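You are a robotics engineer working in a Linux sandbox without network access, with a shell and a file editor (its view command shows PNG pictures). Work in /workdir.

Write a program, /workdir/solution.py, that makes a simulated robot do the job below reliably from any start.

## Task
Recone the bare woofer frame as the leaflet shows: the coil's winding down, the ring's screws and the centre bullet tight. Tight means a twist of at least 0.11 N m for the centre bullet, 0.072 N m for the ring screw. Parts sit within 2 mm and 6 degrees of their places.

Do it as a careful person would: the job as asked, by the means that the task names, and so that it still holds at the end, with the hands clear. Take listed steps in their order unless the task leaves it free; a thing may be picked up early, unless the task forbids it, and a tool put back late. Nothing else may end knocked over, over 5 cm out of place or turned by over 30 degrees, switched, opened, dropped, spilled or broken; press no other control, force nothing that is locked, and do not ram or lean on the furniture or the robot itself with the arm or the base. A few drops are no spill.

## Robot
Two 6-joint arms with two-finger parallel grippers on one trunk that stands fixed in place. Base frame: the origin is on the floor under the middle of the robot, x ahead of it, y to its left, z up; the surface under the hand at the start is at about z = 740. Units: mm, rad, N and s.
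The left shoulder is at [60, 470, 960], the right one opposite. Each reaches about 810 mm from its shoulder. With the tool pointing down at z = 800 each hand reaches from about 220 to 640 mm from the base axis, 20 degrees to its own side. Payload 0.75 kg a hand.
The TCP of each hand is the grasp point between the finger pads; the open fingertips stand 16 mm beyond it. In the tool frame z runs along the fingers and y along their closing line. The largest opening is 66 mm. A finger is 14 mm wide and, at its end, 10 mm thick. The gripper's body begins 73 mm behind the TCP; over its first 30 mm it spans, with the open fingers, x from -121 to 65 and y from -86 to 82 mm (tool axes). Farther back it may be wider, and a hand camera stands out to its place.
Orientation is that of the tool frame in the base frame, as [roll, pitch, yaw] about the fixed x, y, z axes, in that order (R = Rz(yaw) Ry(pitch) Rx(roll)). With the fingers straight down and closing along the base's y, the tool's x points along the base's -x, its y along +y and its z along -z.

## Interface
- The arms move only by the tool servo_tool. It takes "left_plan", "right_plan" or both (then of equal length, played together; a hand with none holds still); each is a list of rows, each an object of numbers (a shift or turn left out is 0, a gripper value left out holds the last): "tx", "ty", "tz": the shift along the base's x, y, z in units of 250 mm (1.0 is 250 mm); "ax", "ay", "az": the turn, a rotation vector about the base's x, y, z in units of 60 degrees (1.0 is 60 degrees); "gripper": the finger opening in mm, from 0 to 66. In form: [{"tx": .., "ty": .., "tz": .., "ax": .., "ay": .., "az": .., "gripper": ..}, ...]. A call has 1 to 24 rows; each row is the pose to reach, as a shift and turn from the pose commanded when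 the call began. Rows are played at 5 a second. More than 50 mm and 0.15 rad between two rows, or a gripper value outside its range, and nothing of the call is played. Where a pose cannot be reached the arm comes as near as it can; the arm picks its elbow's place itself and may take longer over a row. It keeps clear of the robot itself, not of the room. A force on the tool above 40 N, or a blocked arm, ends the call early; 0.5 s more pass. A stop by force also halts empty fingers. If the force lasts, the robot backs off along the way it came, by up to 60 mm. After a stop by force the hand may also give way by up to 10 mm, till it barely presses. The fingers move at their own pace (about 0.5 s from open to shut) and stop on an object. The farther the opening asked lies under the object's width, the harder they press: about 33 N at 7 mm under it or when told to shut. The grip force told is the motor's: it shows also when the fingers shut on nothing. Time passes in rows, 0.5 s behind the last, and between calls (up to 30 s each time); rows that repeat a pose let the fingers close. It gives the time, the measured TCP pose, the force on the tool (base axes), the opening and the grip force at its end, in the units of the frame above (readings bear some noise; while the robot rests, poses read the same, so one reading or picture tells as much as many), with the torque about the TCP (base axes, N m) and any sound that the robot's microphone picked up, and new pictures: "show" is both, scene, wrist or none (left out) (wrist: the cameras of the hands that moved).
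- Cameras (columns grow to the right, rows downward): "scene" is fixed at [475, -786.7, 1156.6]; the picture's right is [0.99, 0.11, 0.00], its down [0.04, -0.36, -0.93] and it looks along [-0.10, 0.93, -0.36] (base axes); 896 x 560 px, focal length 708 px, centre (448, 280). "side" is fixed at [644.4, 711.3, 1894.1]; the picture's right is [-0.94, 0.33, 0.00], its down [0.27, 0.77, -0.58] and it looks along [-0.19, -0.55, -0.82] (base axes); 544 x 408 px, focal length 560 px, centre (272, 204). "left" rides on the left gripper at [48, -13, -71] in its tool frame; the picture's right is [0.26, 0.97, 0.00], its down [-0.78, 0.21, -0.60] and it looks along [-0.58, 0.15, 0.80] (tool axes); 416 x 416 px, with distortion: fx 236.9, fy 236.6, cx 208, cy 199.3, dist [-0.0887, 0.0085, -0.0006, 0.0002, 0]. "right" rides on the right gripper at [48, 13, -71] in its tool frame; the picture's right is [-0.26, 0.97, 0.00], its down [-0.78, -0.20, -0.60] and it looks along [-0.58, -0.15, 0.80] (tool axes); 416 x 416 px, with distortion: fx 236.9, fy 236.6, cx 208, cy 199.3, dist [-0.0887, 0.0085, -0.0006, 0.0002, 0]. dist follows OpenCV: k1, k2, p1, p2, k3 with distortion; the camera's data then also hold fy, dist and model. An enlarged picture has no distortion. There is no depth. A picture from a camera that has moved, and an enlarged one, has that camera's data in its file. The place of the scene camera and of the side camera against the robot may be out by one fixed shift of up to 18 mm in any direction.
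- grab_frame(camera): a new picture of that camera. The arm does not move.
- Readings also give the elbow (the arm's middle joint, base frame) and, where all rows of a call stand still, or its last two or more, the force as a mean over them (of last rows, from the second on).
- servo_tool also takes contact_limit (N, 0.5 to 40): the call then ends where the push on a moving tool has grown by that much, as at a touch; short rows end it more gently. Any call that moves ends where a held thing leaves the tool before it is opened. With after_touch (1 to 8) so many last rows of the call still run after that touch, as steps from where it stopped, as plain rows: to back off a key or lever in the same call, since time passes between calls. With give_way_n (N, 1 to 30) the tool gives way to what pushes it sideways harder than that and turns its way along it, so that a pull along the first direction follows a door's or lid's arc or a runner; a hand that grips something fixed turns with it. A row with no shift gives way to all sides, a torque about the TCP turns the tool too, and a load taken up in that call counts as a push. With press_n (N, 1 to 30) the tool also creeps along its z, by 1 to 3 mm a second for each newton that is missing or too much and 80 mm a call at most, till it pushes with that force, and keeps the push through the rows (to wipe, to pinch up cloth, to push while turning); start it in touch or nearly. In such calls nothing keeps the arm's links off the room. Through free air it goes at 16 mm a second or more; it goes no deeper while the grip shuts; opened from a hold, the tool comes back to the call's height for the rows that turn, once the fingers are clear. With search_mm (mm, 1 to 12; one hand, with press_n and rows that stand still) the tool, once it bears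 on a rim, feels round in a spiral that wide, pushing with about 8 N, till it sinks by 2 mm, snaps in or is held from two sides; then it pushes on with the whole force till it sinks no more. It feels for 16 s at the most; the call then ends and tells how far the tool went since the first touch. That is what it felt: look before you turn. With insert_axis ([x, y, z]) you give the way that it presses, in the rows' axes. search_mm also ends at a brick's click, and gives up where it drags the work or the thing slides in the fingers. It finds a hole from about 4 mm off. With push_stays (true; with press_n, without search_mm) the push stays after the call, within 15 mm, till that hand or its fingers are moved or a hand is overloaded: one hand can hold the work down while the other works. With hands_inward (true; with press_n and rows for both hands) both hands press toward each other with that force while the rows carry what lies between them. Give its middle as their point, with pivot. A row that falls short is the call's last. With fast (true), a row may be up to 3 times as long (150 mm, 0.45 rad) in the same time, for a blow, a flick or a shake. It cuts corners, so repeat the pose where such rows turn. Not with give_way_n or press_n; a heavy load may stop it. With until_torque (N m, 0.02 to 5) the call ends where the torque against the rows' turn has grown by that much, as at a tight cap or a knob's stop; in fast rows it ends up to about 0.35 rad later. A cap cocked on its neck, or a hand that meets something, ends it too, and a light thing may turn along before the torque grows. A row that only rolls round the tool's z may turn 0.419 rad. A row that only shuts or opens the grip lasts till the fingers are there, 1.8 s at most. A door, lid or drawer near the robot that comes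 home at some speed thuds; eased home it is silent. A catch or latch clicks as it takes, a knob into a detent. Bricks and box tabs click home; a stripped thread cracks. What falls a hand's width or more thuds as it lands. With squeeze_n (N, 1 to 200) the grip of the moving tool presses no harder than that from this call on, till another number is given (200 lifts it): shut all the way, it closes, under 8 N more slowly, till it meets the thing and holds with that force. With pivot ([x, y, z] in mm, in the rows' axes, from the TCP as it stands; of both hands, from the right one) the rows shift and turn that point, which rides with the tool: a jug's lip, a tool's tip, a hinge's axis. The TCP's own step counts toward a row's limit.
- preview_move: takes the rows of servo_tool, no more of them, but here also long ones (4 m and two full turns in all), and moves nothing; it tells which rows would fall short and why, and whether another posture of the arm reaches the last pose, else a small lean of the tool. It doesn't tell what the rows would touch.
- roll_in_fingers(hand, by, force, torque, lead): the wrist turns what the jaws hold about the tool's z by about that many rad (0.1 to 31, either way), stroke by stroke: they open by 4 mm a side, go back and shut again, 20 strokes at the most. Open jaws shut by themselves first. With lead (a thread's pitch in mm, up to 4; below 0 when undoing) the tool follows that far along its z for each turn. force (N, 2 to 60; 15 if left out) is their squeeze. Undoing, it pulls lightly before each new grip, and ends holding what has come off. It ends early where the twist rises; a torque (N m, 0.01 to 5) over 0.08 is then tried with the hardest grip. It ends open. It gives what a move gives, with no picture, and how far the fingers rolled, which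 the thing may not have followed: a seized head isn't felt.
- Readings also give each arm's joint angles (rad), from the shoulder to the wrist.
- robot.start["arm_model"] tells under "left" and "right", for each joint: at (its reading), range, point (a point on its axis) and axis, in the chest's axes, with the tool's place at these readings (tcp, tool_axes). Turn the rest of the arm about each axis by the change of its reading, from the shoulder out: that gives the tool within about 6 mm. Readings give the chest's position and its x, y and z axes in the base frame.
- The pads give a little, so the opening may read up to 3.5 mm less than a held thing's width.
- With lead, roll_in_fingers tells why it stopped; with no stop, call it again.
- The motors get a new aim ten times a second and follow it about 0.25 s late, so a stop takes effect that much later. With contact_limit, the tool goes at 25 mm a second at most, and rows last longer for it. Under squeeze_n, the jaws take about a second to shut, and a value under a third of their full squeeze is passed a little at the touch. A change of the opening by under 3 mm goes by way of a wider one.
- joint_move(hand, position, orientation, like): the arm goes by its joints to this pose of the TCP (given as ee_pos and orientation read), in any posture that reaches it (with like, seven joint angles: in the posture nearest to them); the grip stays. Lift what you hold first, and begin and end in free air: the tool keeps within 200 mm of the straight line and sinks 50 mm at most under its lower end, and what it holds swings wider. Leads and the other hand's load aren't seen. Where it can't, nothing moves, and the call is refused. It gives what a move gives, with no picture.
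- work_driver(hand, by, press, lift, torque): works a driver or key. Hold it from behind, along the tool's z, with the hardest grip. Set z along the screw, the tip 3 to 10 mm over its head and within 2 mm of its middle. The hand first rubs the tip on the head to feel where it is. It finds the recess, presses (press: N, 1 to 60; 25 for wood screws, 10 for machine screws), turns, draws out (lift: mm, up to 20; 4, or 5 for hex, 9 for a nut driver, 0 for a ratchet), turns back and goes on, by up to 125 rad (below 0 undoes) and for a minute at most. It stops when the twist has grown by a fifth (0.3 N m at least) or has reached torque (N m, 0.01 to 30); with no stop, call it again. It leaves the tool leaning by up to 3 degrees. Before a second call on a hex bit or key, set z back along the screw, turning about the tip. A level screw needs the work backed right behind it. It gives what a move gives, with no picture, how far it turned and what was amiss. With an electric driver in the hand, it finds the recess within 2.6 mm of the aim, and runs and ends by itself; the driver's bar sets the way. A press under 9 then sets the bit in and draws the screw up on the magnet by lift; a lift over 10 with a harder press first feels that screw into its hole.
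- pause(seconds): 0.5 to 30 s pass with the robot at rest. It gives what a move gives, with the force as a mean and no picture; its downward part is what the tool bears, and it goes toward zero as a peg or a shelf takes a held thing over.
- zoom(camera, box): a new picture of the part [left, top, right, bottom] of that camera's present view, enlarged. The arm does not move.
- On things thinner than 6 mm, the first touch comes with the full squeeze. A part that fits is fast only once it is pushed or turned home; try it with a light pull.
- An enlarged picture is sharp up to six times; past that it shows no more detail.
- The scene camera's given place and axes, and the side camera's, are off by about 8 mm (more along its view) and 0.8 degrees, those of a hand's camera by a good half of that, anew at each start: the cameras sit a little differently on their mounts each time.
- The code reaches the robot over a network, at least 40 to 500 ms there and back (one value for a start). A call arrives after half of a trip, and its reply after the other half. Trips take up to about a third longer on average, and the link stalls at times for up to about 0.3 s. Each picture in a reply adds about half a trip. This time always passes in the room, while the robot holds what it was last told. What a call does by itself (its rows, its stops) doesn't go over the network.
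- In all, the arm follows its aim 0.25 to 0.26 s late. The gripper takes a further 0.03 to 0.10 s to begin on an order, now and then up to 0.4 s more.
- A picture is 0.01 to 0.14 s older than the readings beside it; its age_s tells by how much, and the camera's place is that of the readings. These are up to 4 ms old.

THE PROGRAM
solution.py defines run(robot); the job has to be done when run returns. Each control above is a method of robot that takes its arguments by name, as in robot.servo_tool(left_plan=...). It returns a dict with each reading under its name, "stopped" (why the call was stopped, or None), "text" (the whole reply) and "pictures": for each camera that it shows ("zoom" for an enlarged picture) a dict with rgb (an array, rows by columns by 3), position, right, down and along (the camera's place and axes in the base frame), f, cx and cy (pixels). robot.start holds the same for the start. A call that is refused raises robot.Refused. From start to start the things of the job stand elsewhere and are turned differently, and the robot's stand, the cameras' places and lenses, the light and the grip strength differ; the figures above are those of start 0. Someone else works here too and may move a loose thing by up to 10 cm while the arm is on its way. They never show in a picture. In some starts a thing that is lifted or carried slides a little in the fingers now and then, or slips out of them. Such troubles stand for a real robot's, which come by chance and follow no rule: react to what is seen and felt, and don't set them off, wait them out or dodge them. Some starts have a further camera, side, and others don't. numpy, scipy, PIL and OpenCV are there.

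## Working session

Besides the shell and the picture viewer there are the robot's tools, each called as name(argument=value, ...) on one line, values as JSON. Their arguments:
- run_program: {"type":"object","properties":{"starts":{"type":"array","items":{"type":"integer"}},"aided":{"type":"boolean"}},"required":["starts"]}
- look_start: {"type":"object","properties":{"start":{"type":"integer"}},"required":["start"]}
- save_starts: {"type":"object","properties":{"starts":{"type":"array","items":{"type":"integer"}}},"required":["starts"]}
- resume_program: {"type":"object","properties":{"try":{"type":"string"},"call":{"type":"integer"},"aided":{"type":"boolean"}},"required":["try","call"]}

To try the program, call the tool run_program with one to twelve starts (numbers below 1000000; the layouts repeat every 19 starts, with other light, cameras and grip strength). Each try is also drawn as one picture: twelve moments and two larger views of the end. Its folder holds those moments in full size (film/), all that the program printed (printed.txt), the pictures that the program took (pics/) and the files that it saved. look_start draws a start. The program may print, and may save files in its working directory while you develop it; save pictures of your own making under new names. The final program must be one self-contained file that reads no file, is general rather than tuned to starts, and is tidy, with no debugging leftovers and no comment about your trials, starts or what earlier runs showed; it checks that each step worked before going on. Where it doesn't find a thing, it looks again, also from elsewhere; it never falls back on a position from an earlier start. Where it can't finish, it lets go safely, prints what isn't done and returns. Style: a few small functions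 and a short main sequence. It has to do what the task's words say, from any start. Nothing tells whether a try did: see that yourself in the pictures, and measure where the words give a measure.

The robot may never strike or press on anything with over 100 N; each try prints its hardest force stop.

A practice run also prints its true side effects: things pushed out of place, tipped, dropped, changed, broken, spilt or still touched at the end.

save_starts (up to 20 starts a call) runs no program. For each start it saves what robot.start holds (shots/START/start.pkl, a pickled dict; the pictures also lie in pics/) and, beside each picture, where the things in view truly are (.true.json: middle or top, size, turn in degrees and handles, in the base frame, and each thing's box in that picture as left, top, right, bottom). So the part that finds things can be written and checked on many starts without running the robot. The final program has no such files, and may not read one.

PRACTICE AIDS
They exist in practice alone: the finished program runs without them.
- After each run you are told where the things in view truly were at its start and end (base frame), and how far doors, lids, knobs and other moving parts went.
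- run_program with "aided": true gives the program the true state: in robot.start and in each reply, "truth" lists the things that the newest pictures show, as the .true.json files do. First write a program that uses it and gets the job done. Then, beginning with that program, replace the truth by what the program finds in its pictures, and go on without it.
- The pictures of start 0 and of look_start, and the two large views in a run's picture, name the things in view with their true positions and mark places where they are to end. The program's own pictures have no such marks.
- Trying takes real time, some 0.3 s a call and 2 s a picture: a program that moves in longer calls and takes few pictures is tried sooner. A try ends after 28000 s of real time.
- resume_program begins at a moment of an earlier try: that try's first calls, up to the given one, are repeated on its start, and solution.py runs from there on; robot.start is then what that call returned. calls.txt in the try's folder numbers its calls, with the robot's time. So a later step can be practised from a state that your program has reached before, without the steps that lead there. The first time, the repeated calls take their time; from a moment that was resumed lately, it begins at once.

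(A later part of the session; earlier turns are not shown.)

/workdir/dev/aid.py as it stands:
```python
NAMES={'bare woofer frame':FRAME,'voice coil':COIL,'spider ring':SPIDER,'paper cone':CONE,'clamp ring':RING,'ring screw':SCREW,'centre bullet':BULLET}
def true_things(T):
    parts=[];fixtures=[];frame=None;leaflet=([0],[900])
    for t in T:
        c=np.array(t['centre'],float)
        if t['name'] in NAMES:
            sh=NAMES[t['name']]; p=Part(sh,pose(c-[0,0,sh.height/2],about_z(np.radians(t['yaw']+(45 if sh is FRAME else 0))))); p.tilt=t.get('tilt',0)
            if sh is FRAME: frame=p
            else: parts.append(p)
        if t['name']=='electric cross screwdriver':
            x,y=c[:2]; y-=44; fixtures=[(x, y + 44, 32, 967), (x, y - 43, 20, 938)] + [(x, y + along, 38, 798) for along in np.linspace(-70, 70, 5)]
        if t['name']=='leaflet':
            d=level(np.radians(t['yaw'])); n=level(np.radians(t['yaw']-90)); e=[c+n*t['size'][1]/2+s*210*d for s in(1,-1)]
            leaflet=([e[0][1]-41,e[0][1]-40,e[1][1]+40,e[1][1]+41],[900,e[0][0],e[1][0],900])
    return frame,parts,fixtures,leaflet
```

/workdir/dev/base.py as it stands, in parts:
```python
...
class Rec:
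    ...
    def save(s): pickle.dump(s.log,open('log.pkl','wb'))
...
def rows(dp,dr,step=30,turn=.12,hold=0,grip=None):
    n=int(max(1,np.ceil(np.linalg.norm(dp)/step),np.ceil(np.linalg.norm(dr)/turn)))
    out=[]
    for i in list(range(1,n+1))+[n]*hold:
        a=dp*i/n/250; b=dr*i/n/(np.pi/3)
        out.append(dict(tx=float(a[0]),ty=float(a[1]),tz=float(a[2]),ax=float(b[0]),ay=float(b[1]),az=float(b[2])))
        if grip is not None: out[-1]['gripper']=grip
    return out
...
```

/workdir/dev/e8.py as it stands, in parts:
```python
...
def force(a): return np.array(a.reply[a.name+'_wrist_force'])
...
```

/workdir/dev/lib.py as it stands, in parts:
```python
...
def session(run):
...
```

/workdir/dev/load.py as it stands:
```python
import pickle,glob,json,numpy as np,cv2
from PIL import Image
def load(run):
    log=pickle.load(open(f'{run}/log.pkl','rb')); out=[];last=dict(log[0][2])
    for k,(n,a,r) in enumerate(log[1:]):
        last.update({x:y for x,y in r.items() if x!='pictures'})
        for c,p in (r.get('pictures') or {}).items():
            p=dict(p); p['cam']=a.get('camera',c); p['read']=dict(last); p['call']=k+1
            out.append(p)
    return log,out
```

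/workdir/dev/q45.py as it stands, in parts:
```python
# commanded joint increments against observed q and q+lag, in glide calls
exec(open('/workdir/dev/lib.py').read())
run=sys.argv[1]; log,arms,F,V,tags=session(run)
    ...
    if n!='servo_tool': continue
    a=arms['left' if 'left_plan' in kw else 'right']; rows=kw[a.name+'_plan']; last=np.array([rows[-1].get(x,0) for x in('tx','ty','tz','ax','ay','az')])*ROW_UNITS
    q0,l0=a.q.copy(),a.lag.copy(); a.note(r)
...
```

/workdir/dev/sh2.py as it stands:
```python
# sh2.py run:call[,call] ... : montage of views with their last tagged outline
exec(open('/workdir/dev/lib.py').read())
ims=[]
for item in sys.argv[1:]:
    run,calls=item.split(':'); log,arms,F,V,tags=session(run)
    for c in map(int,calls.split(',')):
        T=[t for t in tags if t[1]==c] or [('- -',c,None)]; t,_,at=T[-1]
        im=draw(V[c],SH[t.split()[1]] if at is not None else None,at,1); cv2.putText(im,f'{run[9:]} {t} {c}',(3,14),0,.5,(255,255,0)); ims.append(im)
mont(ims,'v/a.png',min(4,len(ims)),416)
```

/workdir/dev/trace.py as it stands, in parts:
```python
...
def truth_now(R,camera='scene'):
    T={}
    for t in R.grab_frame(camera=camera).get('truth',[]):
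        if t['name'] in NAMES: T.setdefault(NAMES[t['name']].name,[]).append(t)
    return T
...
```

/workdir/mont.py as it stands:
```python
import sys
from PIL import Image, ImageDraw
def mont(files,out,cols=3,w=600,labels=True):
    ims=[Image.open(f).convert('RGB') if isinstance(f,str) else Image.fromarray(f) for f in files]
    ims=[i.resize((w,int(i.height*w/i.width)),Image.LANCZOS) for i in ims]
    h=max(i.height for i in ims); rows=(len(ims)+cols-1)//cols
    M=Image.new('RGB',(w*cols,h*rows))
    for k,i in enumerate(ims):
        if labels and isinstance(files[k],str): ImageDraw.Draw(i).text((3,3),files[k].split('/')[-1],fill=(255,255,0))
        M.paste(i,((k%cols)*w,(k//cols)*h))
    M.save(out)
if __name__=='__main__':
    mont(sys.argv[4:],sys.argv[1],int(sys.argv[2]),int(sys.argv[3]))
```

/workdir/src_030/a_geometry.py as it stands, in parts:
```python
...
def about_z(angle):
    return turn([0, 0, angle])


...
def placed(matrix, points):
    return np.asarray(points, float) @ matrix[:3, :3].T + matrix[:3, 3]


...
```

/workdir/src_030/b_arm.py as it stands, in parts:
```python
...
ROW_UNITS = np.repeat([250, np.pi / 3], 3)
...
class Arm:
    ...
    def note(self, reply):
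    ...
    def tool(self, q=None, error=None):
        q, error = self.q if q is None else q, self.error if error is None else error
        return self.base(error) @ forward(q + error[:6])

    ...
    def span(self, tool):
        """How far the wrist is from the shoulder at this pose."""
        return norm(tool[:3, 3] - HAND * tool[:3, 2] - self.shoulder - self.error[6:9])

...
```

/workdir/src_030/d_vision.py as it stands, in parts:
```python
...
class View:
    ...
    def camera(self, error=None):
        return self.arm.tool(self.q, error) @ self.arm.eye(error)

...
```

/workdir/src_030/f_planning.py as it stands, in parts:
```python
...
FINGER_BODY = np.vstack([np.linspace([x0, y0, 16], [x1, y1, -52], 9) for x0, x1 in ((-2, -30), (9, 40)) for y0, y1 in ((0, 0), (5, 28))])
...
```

View /workdir/runs/030_start38/film.png

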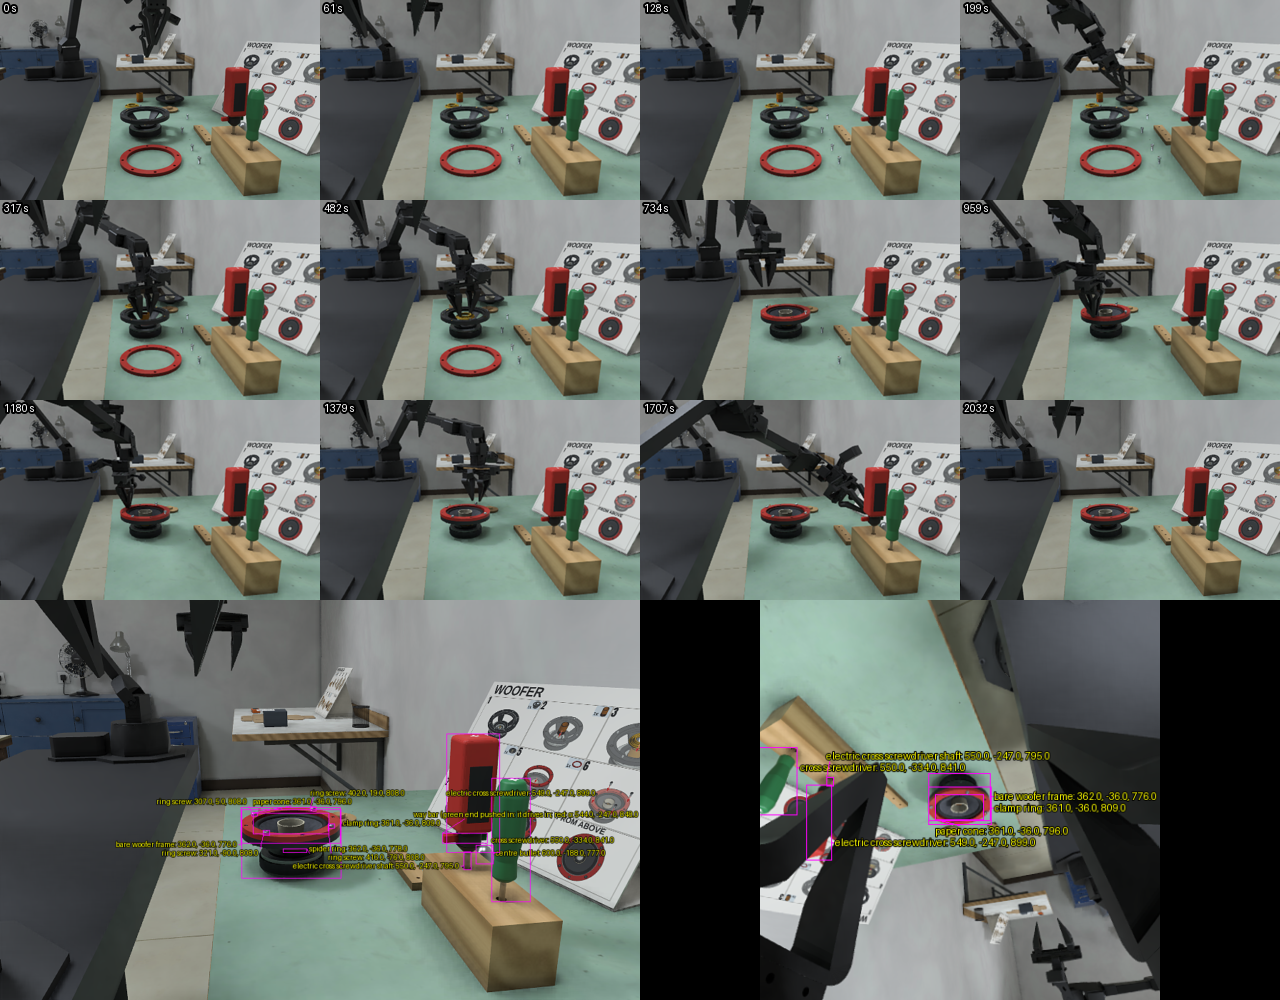

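```bash
cd /workdir && cat > dev/q48.py <<'EOF'
# q48 run a b: per call tool pos, span, joints, force
exec(open('/workdir/dev/lib.py').read())
run=sys.argv[1]; log,arms,F,V,tags=session(run)
for c in range(int(sys.argv[2]),int(sys.argv[3])):
    n,k,r=log[c]
    if n in('zoom','grab_frame'): continue
    a=arms['left' if 'left_plan' in k or k.get('hand')=='left' else 'right']; a.note(r); rows=k.get(a.name+'_plan',[{}]); last=np.array([rows[-1].get(x,0) for x in('tx','ty','tz','ax','ay','az')])*ROW_UNITS
    T=a.tool(); Rz=about_z(a.q[0])
    print(c,a.name[0],len(rows),(last[:3]@Rz).round(1),'|',T[:3,3].round(1),'span',round(a.span(T)),'q',a.q.round(2),'lag',(a.lag*1000).round().astype(int)[:5],'F',(a.force@Rz).round().astype(int),a.opening,'STOP'*bool(r['stopped']))
EOF
python3 dev/q48.py 030_start38 1100 1132; python3 - <<'EOF'
import pickle
s=pickle.load(open('/workdir/shots/0/start.pkl','rb')); print(s['arm_model']['right'])
EOF
```

```text
1100 l 3 [  2.1   2.3 -16.8] | [ 237.9  398.9 1050.4] span 329 q [-0.11 -0.63  2.19 -0.25  1.5   1.3 ] lag [ 0  8 10  3 -5] F [-1  1  8] 19.9 
1101 l 2 [0. 0. 0.] | [ 237.9  398.9 1050.4] span 329 q [-0.11 -0.63  2.19 -0.25  1.5   1.3 ] lag [ 0  2  2  1 -1] F [0 0 2] 65.8 
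1102 r 24 [346.4 -81.8 -27. ] | [ 544.6 -229.3 1027.8] span 559 q [ 0.73  0.62  0.99 -0.83  1.55  1.14] lag [ 2 17 -8 -3  4] F [-24  -1  -5] 37.1 
1103 r 6 [ 63.1  37.7 -15.3] | [ 554.5 -155.8 1013.3] span 578 q [ 0.86  0.81  0.81 -1.03  1.54  1.61] lag [ 2 18 -7 -4 -2] F [-28  -1  -3] 37.1 
1104 r 9 [   9.3   -3.8 -169.8] | [ 562.9 -149.4  844.5] span 569 q [ 0.85  1.06  0.9  -1.07  1.37  1.92] lag [ 0 19 -7 -4 -3] F [-25   1   6] 37.1 
1106 r 6 [  3.3 -41.9 -24.1] | [ 590.7 -171.   823.2] span 570 q [ 0.79  1.1   0.89 -1.1   1.29  1.92] lag [-8 29 -4 -3 -6] F [-23   4   9] 37.2 
1108 r 2 [ -0.7  -3.  -12.1] | [ 593.2 -170.   822.6] span 572 q [ 0.79  1.11  0.87 -1.11  1.29  1.92] lag [-17  64   4  -3  -4] F [-30   8  18] 38.5 
1109 r 2 [ -1.9  -2.4 -11.8] | [ 599.5 -172.   817.9] span 573 q [ 0.78  1.13  0.86 -1.12  1.28  1.92] lag [-7 66 17 -2 -7] F [-6  4 17] 36.9 
1110 r 2 [-3.4  0.6 -9.5] | [ 600.2 -172.3  817.2] span 574 q [ 0.78  1.13  0.85 -1.13  1.28  1.92] lag [-8 83 18 -2  0] F [-16   3  21] 36.9 
1111 r 2 [-3.5  0.9 -9.1] | [ 600.6 -172.5  816.9] span 574 q [ 0.78  1.14  0.85 -1.13  1.28  1.92] lag [-7 96 23 -1 -2] F [-13   3  24] 36.9 
1112 r 2 [-3.6  1.1 -9. ] | [ 600.7 -173.   816.8] span 575 q [ 0.78  1.14  0.84 -1.13  1.29  1.92] lag [ -6 114  28   0  -2] F [-15   2  29] 36.5 
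1113 r 2 [-3.4  1.4 -8.9] | [ 600.7 -173.2  816.6] span 575 q [ 0.78  1.14  0.84 -1.13  1.29  1.92] lag [ -5 126  38  -3  -2] F [-2  2 31] 36.5 
1114 r 2 [-3.3  1.4 -8.8] | [ 600.6 -173.4  816.6] span 575 q [ 0.78  1.14  0.84 -1.13  1.29  1.92] lag [ -1 139  47  -5  -4] F [10  1 33] 35.7 
1115 r 2 [-3.2  1.5 -8.8] | [ 600.8 -171.7  817.3] span 575 q [ 0.78  1.14  0.84 -1.14  1.29  1.92] lag [-1 -6  7 -1 -4] F [19  1 -3] 38.2 STOP
1116 r 2 [-3.9  0.9 -9.1] | [ 600.2 -172.6  816.5] span 576 q [ 0.78  1.15  0.83 -1.13  1.3   1.93] lag [ 6 14  3 -1  1] F [-3 -3  4] 34.8 
1117 r 2 [-3.4  1.1 -8.7] | [ 600.  -172.6  816.1] span 576 q [ 0.78  1.15  0.83 -1.13  1.3   1.93] lag [ 4 19 14  1 -1] F [17 -2  3] 34.2 
1118 r 2 [-3.3  1.  -8.5] | [ 599.8 -172.8  816. ] span 575 q [ 0.78  1.15  0.84 -1.13  1.3   1.92] lag [ 9 35  9  9  2] F [-5 -4  9] 33.9 
1119 r 2 [-3.2  1.  -8.5] | [ 599.5 -173.1  815.9] span 576 q [ 0.78  1.15  0.83 -1.13  1.3   1.92] lag [ 5 53 17  8  3] F [ 0 -3 13] 33.8 
1120 r 2 [-3.   1.  -8.4] | [ 599.2 -172.8  814.5] span 576 q [ 0.78  1.15  0.83 -1.13  1.3   1.93] lag [ 7 64 28  8  0] F [17 -4 14] 33.4 
1121 r 2 [-2.9  0.8 -7.8] | [ 598.4 -172.4  811.2] span 577 q [ 0.78  1.16  0.82 -1.12  1.31  1.92] lag [ 7 77 21 11  4] F [-8 -4 19] 33.1 
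1122 r 2 [0. 0. 0.] | [ 592.9 -175.   799.7] span 577 q [ 0.78  1.18  0.82 -1.1   1.32  1.93] lag [ 2 61 18  7  4] F [-3 -1 14] 21.4 
1123 r 2 [0. 0. 0.] | [ 592.9 -175.   799.7] span 577 q [ 0.78  1.18  0.82 -1.1   1.32  1.93] lag [ 0 62 19  6  4] F [-1 -1 14] 21.4 
1124 r 6 [18.  -0.3 82.7] | [ 592.6 -174.4  801.3] span 579 q [ 0.78  1.17  0.8  -1.05  1.32  1.9 ] lag [ 0  3 -8  3  4] F [-21   0   2] 21.8 STOP
1126 r 13 [-34.6   1.7 271.3] | [ 592.6 -174.1  806.3] span 576 q [ 0.78  1.15  0.82 -1.06  1.31  1.9 ] lag [ 0 15 -7  0  4] F [-27  -1   6] 21.8 STOP
1127 r 13 [-30.6   1.5 273.6] | [ 592.2 -174.2  808. ] span 575 q [ 0.78  1.14  0.84 -1.06  1.3   1.89] lag [ 0  8 -8  2  4] F [-23  -1   3] 21.8 STOP
1128 r 13 [-30.8   1.3 267.7] | [ 592.  -173.8  811.5] span 574 q [ 0.78  1.13  0.85 -1.06  1.3   1.89] lag [ 0 15 -7 -2  4] F [-25   0   5] 21.8 STOP
1129 r 3 [ 2.4  0.7 36.4] | [ 591.5 -173.9  811.3] span 574 q [ 0.78  1.13  0.85 -1.06  1.3   1.86] lag [  9 -77  -8   4   2] F [ 33  -4 -21] 21.5 
1130 r 3 [ -8.4  -7.8 -14.6] | [ 591.3 -173.9  814.9] span 577 q [ 0.78  1.13  0.82 -1.03  1.32  1.87] lag [  9 -54 -23   4  15] F [-16  -5 -13] 21.4 
1131 r 3 [ -7.   -7.1 -19.3] | [ 591.1 -173.6  813.9] span 577 q [ 0.78  1.15  0.82 -1.07  1.33  1.86] lag [  1 -12  -6  -6  12] F [-8 -1 -3] 21.4 
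{'at': [0.87476, 0.12392, 0.0, 1.28456, -0.0007, 1.74463, 0.87232], 'range': [[-3.05433, 3.05433], [-1.81514, 1.22173], [0.0, 0.0], [0.03491, 3.10669], [-3.05433, 3.05433], [-1.8326, 2.19911], [-3.05433, 3.05433]], 'point': [[60.0, -470.0, -48.0], [60.0, -470.0, 0.0], [60.0, -470.0, 0.0], [121.7, -396.2, 290.3], [248.2, -244.7, 322.6], [311.5, -169.0, 338.8], [310.8, -170.0, 234.0]], 'axis': [[0.0, 0.0, 1.0], [-0.7673, 0.6412, 0.0], [0.0, 0.0, 0.0], [-0.7673, 0.6412, 0.0], [0.6328, 0.7573, 0.1615], [-0.7673, 0.6413, -0.0007], [-0.0069, -0.0094, -0.9999]], 'slides': [False, False, False, False, False, False, False], 'tcp': [310.2, -170.9, 139.0], 'tool_axes': [[-1.0, -0.0014, 0.0061], [-0.0015, 1.0, -0.0094], [-0.0061, -0.0094, -0.9999]]}
```

```bash
cd /workdir && python3 dev/q48.py 030_start38 1144 1162; python3 dev/q48.py 030_start38 1186 1225;  python3 - <<'EOF'
import pickle
L=pickle.load(open('/workdir/dev/layouts.pkl','rb'))
for t in L[0]:
    if 'driver' in t['name'] or 'way' in t['name']: print(t)
EOF
```

```text
1144 r 2 [ 0.3  1.5 -0. ] | [ 595.3 -177.2  805.7] span 578 q [ 0.77  1.16  0.81 -1.07  1.32  1.9 ] lag [ 1 21 15 -3 -2] F [19  0  3] 21.6 
1145 r 2 [ 0.2  1.5 -0. ] | [ 595.2 -177.2  805.7] span 578 q [ 0.77  1.16  0.81 -1.07  1.32  1.9 ] lag [ 5 21 13 -3  2] F [14 -3  4] 21.6 
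1146 r 2 [ 0.1  0.9 -2.5] | [ 595.3 -177.2  805.7] span 578 q [ 0.77  1.16  0.81 -1.07  1.32  1.9 ] lag [ 1 34  4  4  5] F [-15  -1   9] 21.6 
1147 r 2 [ 0.1  0.9 -2.5] | [ 595.3 -177.2  805.7] span 578 q [ 0.77  1.16  0.81 -1.07  1.32  1.9 ] lag [ 2 40 15 -3 -5] F [6 0 9] 21.6 
1148 r 3 [ 8.9 -0.8 27.1] | [ 595.7 -177.1  807.8] span 580 q [ 0.77  1.16  0.78 -1.04  1.33  1.91] lag [-2  1 -9  0  5] F [-22   1   2] 21.6 
1149 r 2 [0. 0. 0.] | [ 598.8 -173.2  808.7] span 581 q [ 0.77  1.17  0.77 -1.04  1.31  1.9 ] lag [  6 -14  -2   0   6] F [ 5 -3 -4] 32.0 
1150 r 7 [-4.8 39.9 43.9] | [ 598.6 -172.7  808.8] span 580 q [ 0.77  1.16  0.79 -1.06  1.31  1.91] lag [  5  -3 -11   4   1] F [-22  -2   1] 32.4 STOP
1151 r 2 [0. 0. 0.] | [ 600.3 -171.4  814. ] span 581 q [ 0.77  1.16  0.77 -1.07  1.32  1.9 ] lag [ 2  0 10 -2 -5] F [25  0 -2] 36.9 
1152 r 3 [ 1.8 -1.1 30.1] | [ 599.4 -172.1  814. ] span 581 q [ 0.77  1.16  0.77 -1.05  1.32  1.88] lag [  8 -60  -8   4   6] F [ 24  -4 -16] 35.0 
1153 r 4 [-18.9  39.6  -1.5] | [ 599.6 -170.8  817.3] span 580 q [ 0.77  1.15  0.79 -1.05  1.31  1.89] lag [ 3 10 -6  4  4] F [-23  -2   3] 37.1 STOP
1154 r 3 [ 1.5 -1.9 28.4] | [ 599.1 -171.4  818.4] span 579 q [ 0.77  1.14  0.79 -1.05  1.31  1.88] lag [ 5 -8  0 -2 -2] F [ 7 -2 -2] 35.4 STOP
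1155 r 3 [-1.5 -3.  18.2] | [ 597.7 -172.7  818. ] span 579 q [ 0.77  1.14  0.79 -1.04  1.32  1.86] lag [  2 -44 -10   4   7] F [  7  -2 -11] 31.6 
1156 r 4 [-14.4  42.7   3.6] | [ 597.7 -172.2  819. ] span 578 q [ 0.77  1.13  0.81 -1.05  1.3   1.88] lag [  7  -3 -10   3   2] F [-22  -3   0] 32.7 STOP
1157 r 3 [-3.1 -4.1 -4.3] | [ 598.8 -175.4  819. ] span 578 q [ 0.77  1.13  0.81 -1.05  1.31  1.87] lag [-2 11  8  3  1] F [11  1  2] 30.6 
1158 r 2 [0. 0. 0.] | [ 599.8 -175.1  820. ] span 578 q [ 0.77  1.13  0.81 -1.06  1.31  1.87] lag [ 1  2 -6  3  5] F [-15  -1   1] 42.6 
1159 r 7 [-0.3 42.8 51.8] | [ 566.6 -152.3  851.2] span 575 q [ 0.84  1.06  0.84 -1.03  1.4   1.85] lag [  1 -37   3   4   4] F [31 -1 -9] 43.0 
1160 r 24 [ 25.4 172.  124.9] | [428.  -50.2 979.7] span 550 q [ 1.1   0.66  1.06 -0.8   1.41 -0.47] lag [  2 -36   0   2   4] F [19 -1 -4] 43.0 
1161 r 17 [-16.7 115.8  73.8] | [ 312.9  -31.6 1059.7] span 523 q [ 1.29  0.35  1.25 -0.67  1.38 -2.02] lag [  1 -29   6   2   0] F [21  0  3] 43.0 
1186 r 4 [-0.1  0.8 61. ] | [ 526.9 -105.1  865. ] span 581 q [ 0.73  0.92  0.77 -0.22  1.36  1.44] lag [  0 -32 -10   2   5] F [ 1  0 -8] 36.9 
1187 r 9 [-17.5 -60.4 -24.3] | [ 564.1 -152.   875.8] span 566 q [ 0.83  0.96  0.93 -0.99  1.35  1.83] lag [ 3 20  8 -4  3] F [ 3 -2  5] 36.9 
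1188 r 4 [  3.1  -1.9 -24.7] | [ 564.7 -151.7  848.7] span 567 q [ 0.83  1.02  0.92 -1.    1.34  1.9 ] lag [ 0 19  1 -3 -4] F [-9  0  5] 36.9 
1190 r 6 [  6.3 -43.4 -24.7] | [ 598.8 -177.   822.6] span 569 q [ 0.76  1.07  0.9  -1.03  1.24  1.88] lag [ 0 17 -8 -4 -4] F [-25   1   6] 36.9 
1192 r 2 [ -1.6  -0.1 -11.1] | [ 599.8 -176.9  818.1] span 570 q [ 0.76  1.08  0.89 -1.04  1.23  1.88] lag [-2 32 -1 -1  4] F [-23   1   9] 36.9 
1193 r 2 [-1.9  0.2 -8.9] | [ 601.4 -177.2  816.7] span 571 q [ 0.76  1.09  0.88 -1.05  1.24  1.87] lag [-3 46  3 -3  2] F [-22   1  12] 36.9 
1194 r 2 [-2.4  0.9 -8.2] | [ 601.9 -177.2  816.1] span 571 q [ 0.76  1.1   0.88 -1.06  1.24  1.88] lag [-3 58 15 -2 -1] F [-5  1 14] 36.9 
1195 r 2 [-2.6  1.  -7.9] | [ 602.  -177.3  815.9] span 572 q [ 0.76  1.1   0.87 -1.06  1.25  1.87] lag [-1 80 16 -5  1] F [-18   0  20] 36.6 
1196 r 2 [-2.6  1.1 -7.8] | [ 602.1 -177.2  815.8] span 572 q [ 0.76  1.1   0.87 -1.06  1.24  1.87] lag [-3 92 29  0 -2] F [ 1  1 22] 36.9 
1197 r 2 [-2.6  1.1 -7.8] | [ 602.1 -177.4  815.7] span 572 q [ 0.76  1.11  0.87 -1.06  1.25  1.87] lag [  2 108  26   0   0] F [-14  -1  27] 36.3 
1198 r 2 [-2.6  1.2 -7.7] | [ 602.3 -177.3  815.4] span 573 q [ 0.76  1.11  0.86 -1.06  1.25  1.86] lag [ -1 116  25   9   0] F [-22   0  29] 36.4 
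1199 r 2 [-2.7  1.2 -7.6] | [ 602.3 -177.5  815.2] span 573 q [ 0.76  1.11  0.86 -1.06  1.25  1.86] lag [  3 129  48  -5 -10] F [18 -1 31] 36.3 
1200 r 2 [-2.6  1.3 -7.5] | [ 602.3 -177.6  815.2] span 573 q [ 0.76  1.11  0.86 -1.06  1.25  1.86] lag [  2 146  42   6  -7] F [-6 -1 36] 36.2 
1201 r 2 [-2.5  1.3 -7.5] | [ 602.3 -177.1  815.6] span 574 q [ 0.76  1.12  0.85 -1.05  1.26  1.85] lag [-1  1 -3  2  1] F [-7  0  1] 36.9 STOP
1202 r 2 [-2.7  1.2 -7.7] | [ 602.2 -177.3  815.5] span 574 q [ 0.76  1.12  0.85 -1.06  1.26  1.86] lag [ 1 13 11  1 -3] F [16  0  2] 36.8 
1203 r 2 [-2.6  1.2 -7.6] | [ 602.2 -177.3  815.5] span 574 q [ 0.76  1.12  0.85 -1.07  1.26  1.86] lag [-2 22 16  0 -5] F [20  1  4] 36.7 
1204 r 2 [-2.6  1.2 -7.6] | [ 602.1 -177.6  815.5] span 574 q [ 0.76  1.12  0.85 -1.06  1.26  1.86] lag [ 1 40 12  6  1] F [-1 -1 10] 36.3 
1205 r 2 [-2.5  1.3 -7.6] | [ 602.3 -177.7  815.7] span 575 q [ 0.76  1.12  0.84 -1.05  1.27  1.86] lag [ 6 57 10  7  3] F [-16  -4  14] 36.3 
1206 r 2 [0. 0. 0.] | [ 600.2 -180.2  809.8] span 575 q [ 0.76  1.13  0.84 -1.04  1.28  1.88] lag [ 2 53 15 -1 -2] F [-4 -1 13] 21.5 
1207 r 2 [0. 0. 0.] | [ 600.2 -180.2  809.7] span 575 q [ 0.76  1.13  0.84 -1.04  1.28  1.88] lag [ 2 52 15 -2 -1] F [-4 -1 12] 21.5 
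1208 r 6 [12.4 -1.  75.7] | [ 597.9 -179.6  811.7] span 575 q [ 0.75  1.12  0.84 -1.    1.28  1.85] lag [  13 -106  -20    4    9] F [ 26  -6 -27] 21.4 
1210 r 13 [-53.1  -6.  192. ] | [ 597.6 -178.9  813. ] span 575 q [ 0.75  1.11  0.84 -1.    1.27  1.84] lag [  3   3 -10   4   5] F [-24  -2   2] 21.5 STOP
1211 r 12 [-36.8  -0.1 259.3] | [ 597.1 -178.7  813.4] span 574 q [ 0.75  1.1   0.85 -1.    1.27  1.83] lag [  3  -8 -10   4  -4] F [-15  -1  -1] 21.5 STOP
1212 r 12 [-39.7  -1.  253. ] | [ 597.3 -178.2  814.4] span 572 q [ 0.75  1.1   0.87 -1.    1.26  1.83] lag [ 3  6 -9  2  5] F [-23  -2   2] 21.5 STOP
1213 r 3 [ 0.5 -1.3 28.1] | [ 597.1 -178.   814.3] span 572 q [ 0.75  1.09  0.87 -1.    1.25  1.81] lag [ 4  0 -2 -4 -2] F [-3 -1  0] 21.5 STOP
1214 r 3 [-0.8 -2.1 26.2] | [ 597.  -177.9  814.2] span 572 q [ 0.75  1.09  0.87 -0.99  1.25  1.8 ] lag [ 2 -4 -2 -4 -2] F [-1 -1 -1] 21.5 STOP
1215 r 3 [-1.3 -1.  23.5] | [ 596.3 -177.8  814. ] span 571 q [ 0.75  1.08  0.88 -0.99  1.24  1.79] lag [  3  -7 -10   4  -2] F [-14  -1  -1] 21.5 STOP
1216 r 3 [-4.  -2.4 -6.5] | [ 596.4 -177.9  813.9] span 570 q [ 0.75  1.08  0.89 -1.    1.24  1.8 ] lag [ 0  4  6 -3  3] F [8 0 0] 21.5 
1217 r 2 [0. 0. 0.] | [ 598.8 -173.5  814.8] span 571 q [ 0.76  1.09  0.88 -1.01  1.23  1.8 ] lag [ 10 -14   3  -2   4] F [13 -4 -4] 31.6 
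1218 r 7 [-8.2 35.9 47. ] | [ 598.9 -173.   814.8] span 570 q [ 0.76  1.08  0.89 -1.01  1.22  1.8 ] lag [ 7 -7 -9 -3 -2] F [-13  -3  -1] 32.7 STOP
1219 r 3 [-4.  -3.7 19. ] | [ 598.1 -173.6  814.3] span 569 q [ 0.76  1.08  0.89 -1.01  1.22  1.79] lag [  4 -12  -9   4  -3] F [-10  -2  -2] 30.0 STOP
1220 r 3 [-4.  -3.1 17.7] | [ 597.3 -174.1  814.4] span 569 q [ 0.76  1.08  0.9  -1.01  1.22  1.77] lag [ 6 -8 -2 -1 -3] F [ 1 -2 -2] 28.4 STOP
1221 r 3 [-2.3 -3.8 21.7] | [ 596.2 -174.8  815.1] span 568 q [ 0.76  1.07  0.91 -1.    1.22  1.76] lag [ 4  1 -6  2 -1] F [-11  -1   1] 25.8 STOP
1222 r 3 [-1.1 -2.3 25.2] | [ 594.7 -176.1  815.2] span 568 q [ 0.76  1.07  0.91 -1.    1.23  1.73] lag [  7 -65  -7   4   7] F [ 24  -4 -17] 22.4 
1223 r 24 [-50.6 156.5 142.7] | [ 595.2 -174.6  814.7] span 567 q [ 0.76  1.06  0.92 -1.    1.21  1.72] lag [  7 -12 -10   3  -2] F [-12  -3  -2] 24.8 STOP
1224 r 3 [-4.5 -4.4 17.1] | [ 592.1 -181.3  817.2] span 566 q [ 0.75  1.06  0.93 -1.    1.24  1.69] lag [ -3 -35   4   3   4] F [ 28   1 -10] 21.9 
{'name': 'electric cross screwdriver', 'centre': [549.0, -247.0, 899.0], 'size': [42.0, 42.0, 134.0], 'yaw': -90.0, 'tilt': 0, 'foot_top_z': [832.0, 966.0], 'box': [161, 96, 186, 143]}
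{'name': 'way bar (green end pushed in: it drives in; red: o', 'centre': [544.0, -247.0, 848.0], 'moves': 'slides', 'axis': [-1.0, 0.0, -0.01], 'now': 5.0, 'shut_open': [-5.0, 5.0]}
{'name': 'cross screwdriver', 'centre': [550.0, -334.0, 841.0], 'size': [32.0, 28.0, 190.0], 'yaw': -90.0, 'tilt': 1, 'foot_top_z': [746.0, 936.0], 'box': [158, 84, 172, 102]}
{'name': 'electric cross screwdriver shaft', 'centre': [550.0, -247.0, 795.0], 'moves': 'turns', 'axis': [-0.01, 0.0, 1.0], 'pivot': [550.0, -247.0, 746.0], 'now': -0.0, 'shut_open': [0.0, 360.0]}
```

```bash
cd /workdir && ls runs/030_start38/film; python3 -c "
from PIL import Image
import glob
f=sorted(glob.glob('runs/030_start38/film/*'))
for x in f: print(x,Image.open(x).size)
"
```

```text
00_0s.png
01_61s.png
02_128s.png
03_199s.png
04_317s.png
05_482s.png
06_734s.png
07_959s.png
08_1180s.png
09_1379s.png
10_1707s.png
11_2032s.png
runs/030_start38/film/00_0s.png (640, 400)
runs/030_start38/film/01_61s.png (640, 400)
runs/030_start38/film/02_128s.png (640, 400)
runs/030_start38/film/03_199s.png (640, 400)
runs/030_start38/film/04_317s.png (640, 400)
runs/030_start38/film/05_482s.png (640, 400)
runs/030_start38/film/06_734s.png (640, 400)
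runs/030_start38/film/07_959s.png (640, 400)
runs/030_start38/film/08_1180s.png (640, 400)
runs/030_start38/film/09_1379s.png (640, 400)
runs/030_start38/film/10_1707s.png (640, 400)
runs/030_start38/film/11_2032s.png (640, 400)
```

```bash
cd /workdir && python3 -c "
from PIL import Image
a=Image.open('runs/030_start38/film/10_1707s.png').crop((280,60,600,400)).resize((960,1020),Image.LANCZOS); a.save('v/a.png')
"
```

```text
(no output)
```

View /workdir/v/a.png

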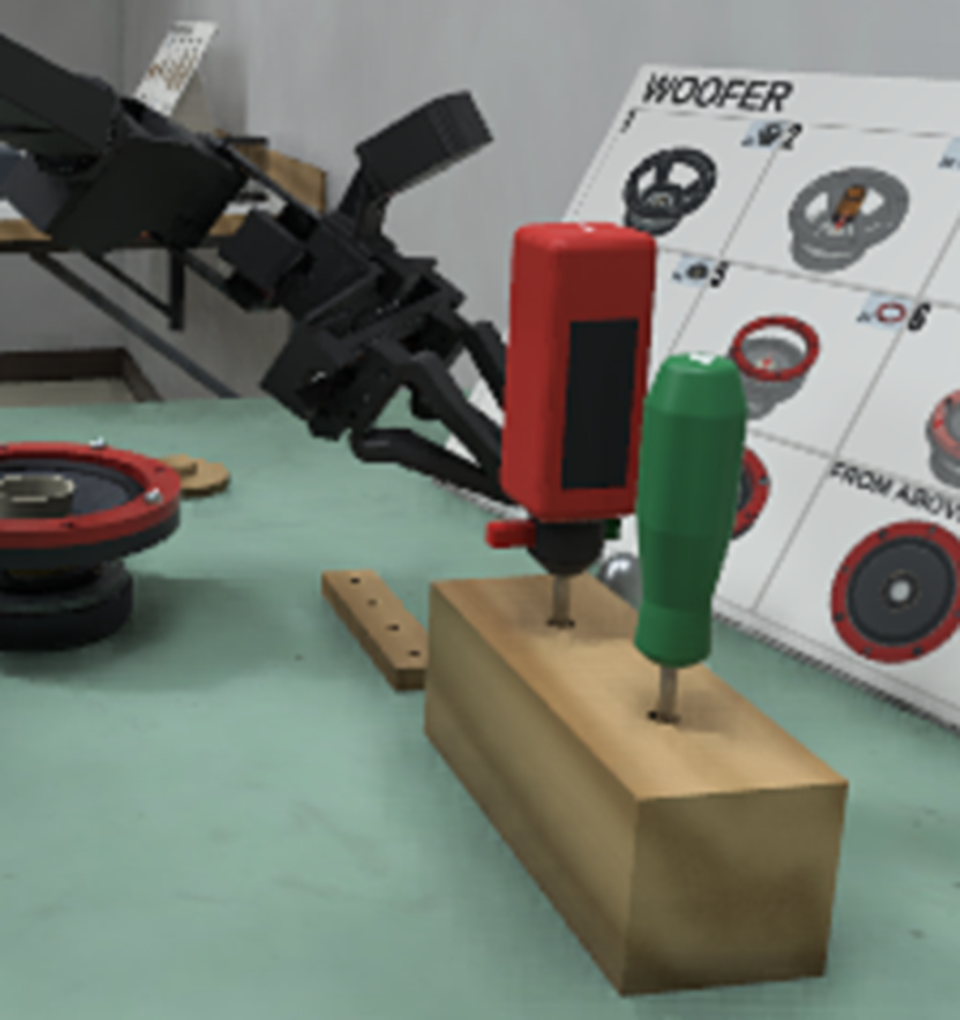

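```bash
cd /workdir && python3 dev/sh2.py 030_start38:1105,1107,1125,1184,1189,1191,1209; ls runs/030_start38/pics | tail -3
```

```text
990_left.png
995_left.json
995_left.png
```

View /workdir/v/a.png

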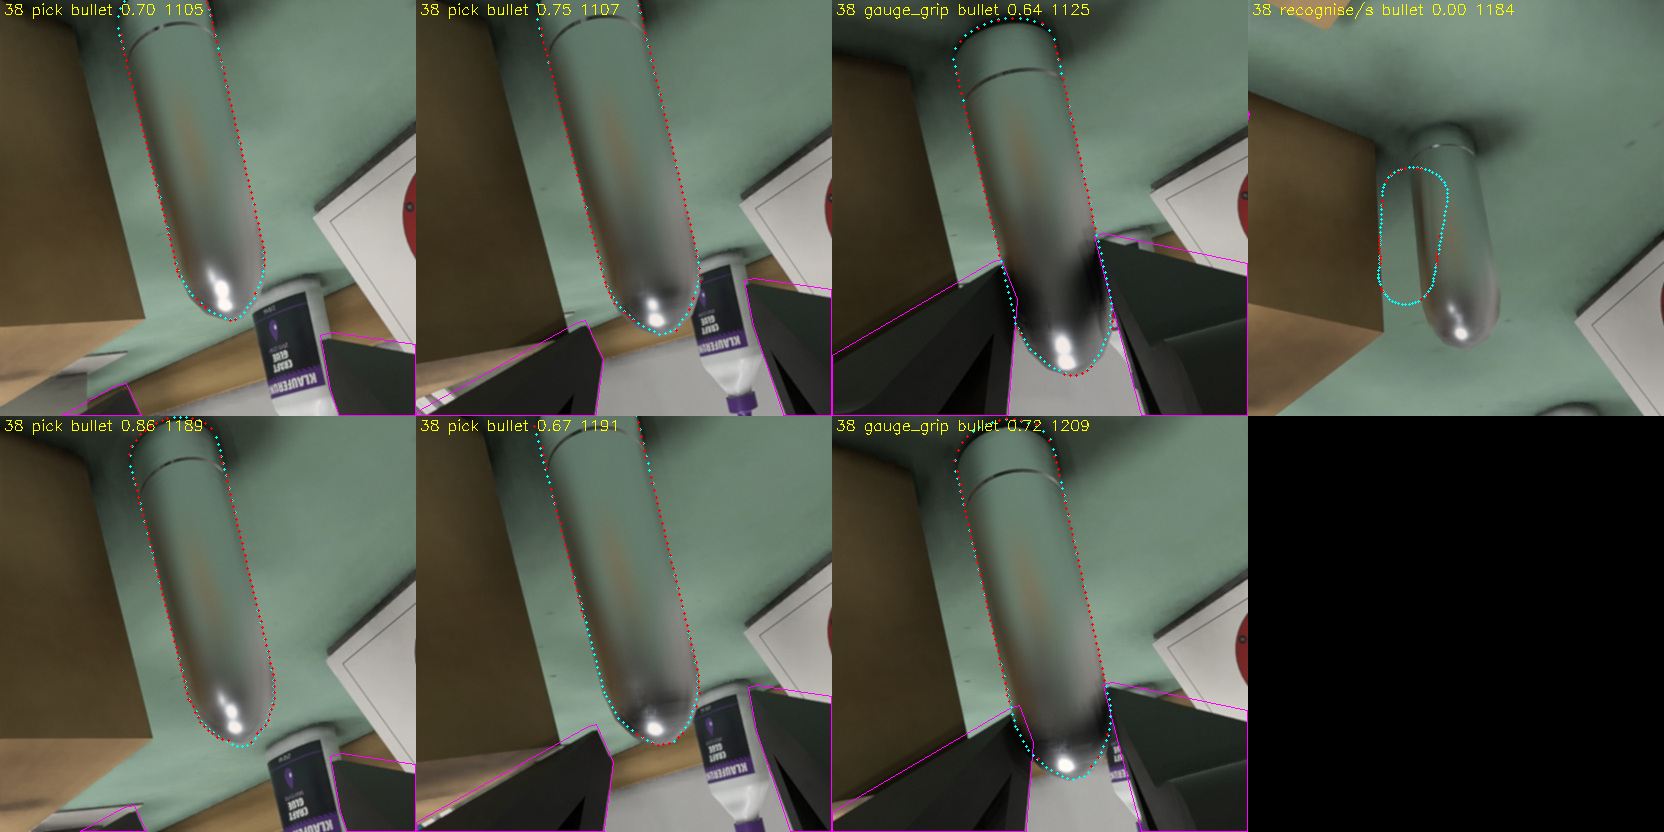

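```bash
cd /workdir && cat > dev/q49.py <<'EOF'
exec(open('/workdir/dev/lib.py').read())
log,arms,F,V,tags=session('030_start38')
def ray(v,u,z):
    C=v.camera(); d=C[:3,:3]@np.r_[(np.array(u)-v.middle)/v.f,1]; return C[:3,3]+d*(z-C[2,3])/d[2]
v=V[1184]; print(v.camera()[:3,3]); print(ray(v,(128,141),740),ray(v,(0,92),740))
for z in(790,798,805,810): print(z,ray(v,(136,331),z),ray(v,(0,304),z),ray(v,(20,415),z))
v=V[1189]; print(v.camera()[:3,3]); print(ray(v,(90,60),740))
for z in(790,798,805): print(z,ray(v,(153,322),z))
a=arms['right']
for c in(1110,1198,1214):
    a.note(log[c][2]); T=a.tool(); print(T.round(2)); f=FINGER_BODY+[0,a.opening/2,0]
    for s in(1,-1): print(placed(T,f[[0,8,9,17,18,26,27,35]]*[1,s,1]).round())
EOF
python3 dev/q49.py; ls runs/030_start38/pics | head -30
```

```text
[486.52 -54.36 892.22]
[ 584.62 -194.2   740.  ] [ 539.14 -194.88  740.  ]
790 [ 606.76 -227.54  790.  ] [ 559.25 -228.98  790.  ] [ 604.64 -308.3   790.  ]
798 [ 597.35 -213.99  798.  ] [ 553.56 -215.32  798.  ] [ 595.39 -288.43  798.  ]
805 [ 589.12 -202.13  805.  ] [ 548.58 -203.36  805.  ] [ 587.3  -271.04  805.  ]
810 [ 583.24 -193.66  810.  ] [ 545.02 -194.82  810.  ] [ 581.53 -258.62  810.  ]
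[509.38 -85.02 851.07]
[ 587.85 -199.    740.  ]
790 [ 620.6  -248.41  790.  ]
798 [ 606.03 -227.    798.  ]
805 [ 593.29 -208.28  805.  ]
[[  -0.36    0.62    0.69  600.24]
 [   0.31    0.78   -0.54 -172.33]
 [  -0.88    0.02   -0.48  817.23]
 [   0.      0.      0.      1.  ]]
[[ 624. -167.  812.]
 [ 587. -139.  869.]
 [ 627. -163.  812.]
 [ 604. -117.  870.]
 [ 620. -164.  802.]
 [ 561. -117.  807.]
 [ 623. -160.  802.]
 [ 579.  -95.  808.]]
[[ 601. -196.  811.]
 [ 564. -168.  868.]
 [ 597. -200.  811.]
 [ 546. -190.  867.]
 [ 597. -193.  801.]
 [ 538. -146.  807.]
 [ 593. -196.  801.]
 [ 521. -168.  806.]]
[[  -0.42    0.62    0.66  602.3 ]
 [   0.34    0.78   -0.52 -177.27]
 [  -0.84    0.     -0.54  815.43]
 [   0.      0.      0.      1.  ]]
[[ 625. -172.  809.]
 [ 592. -146.  869.]
 [ 628. -168.  809.]
 [ 609. -124.  869.]
 [ 620. -168.  799.]
 [ 562. -122.  810.]
 [ 624. -164.  799.]
 [ 580. -100.  810.]]
[[ 602. -201.  808.]
 [ 569. -175.  869.]
 [ 599. -204.  808.]
 [ 552. -196.  868.]
 [ 598. -197.  799.]
 [ 540. -151.  809.]
 [ 595. -201.  799.]
 [ 522. -173.  809.]]
[[  -0.47    0.62    0.63  597.  ]
 [   0.35    0.79   -0.51 -177.85]
 [  -0.81   -0.03   -0.59  814.23]
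 [   0.      0.      0.      1.  ]]
[[ 615. -178.  806.]
 [ 585. -153.  869.]
 [ 618. -174.  806.]
 [ 602. -131.  868.]
 [ 609. -174.  797.]
 [ 552. -129.  812.]
 [ 612. -171.  797.]
 [ 569. -107.  811.]]
[[ 601. -195.  807.]
 [ 572. -170.  869.]
 [ 598. -199.  807.]
 [ 555. -192.  870.]
 [ 596. -191.  798.]
 [ 539. -146.  813.]
 [ 593. -195.  798.]
 [ 521. -168.  813.]]
000_left.json
000_left.png
000_right.json
000_right.png
000_scene.json
000_scene.png
000_side.json
000_side.png
008_zoom.json
008_zoom.png
014_zoom.json
014_zoom.png
018_zoom.json
018_zoom.png
020_zoom.json
020_zoom.png
024_zoom.json
024_zoom.png
028_zoom.json
028_zoom.png
030_zoom.json
030_zoom.png
035_zoom.json
035_zoom.png
039_zoom.json
039_zoom.png
043_zoom.json
043_zoom.png
046_zoom.json
046_zoom.png
```

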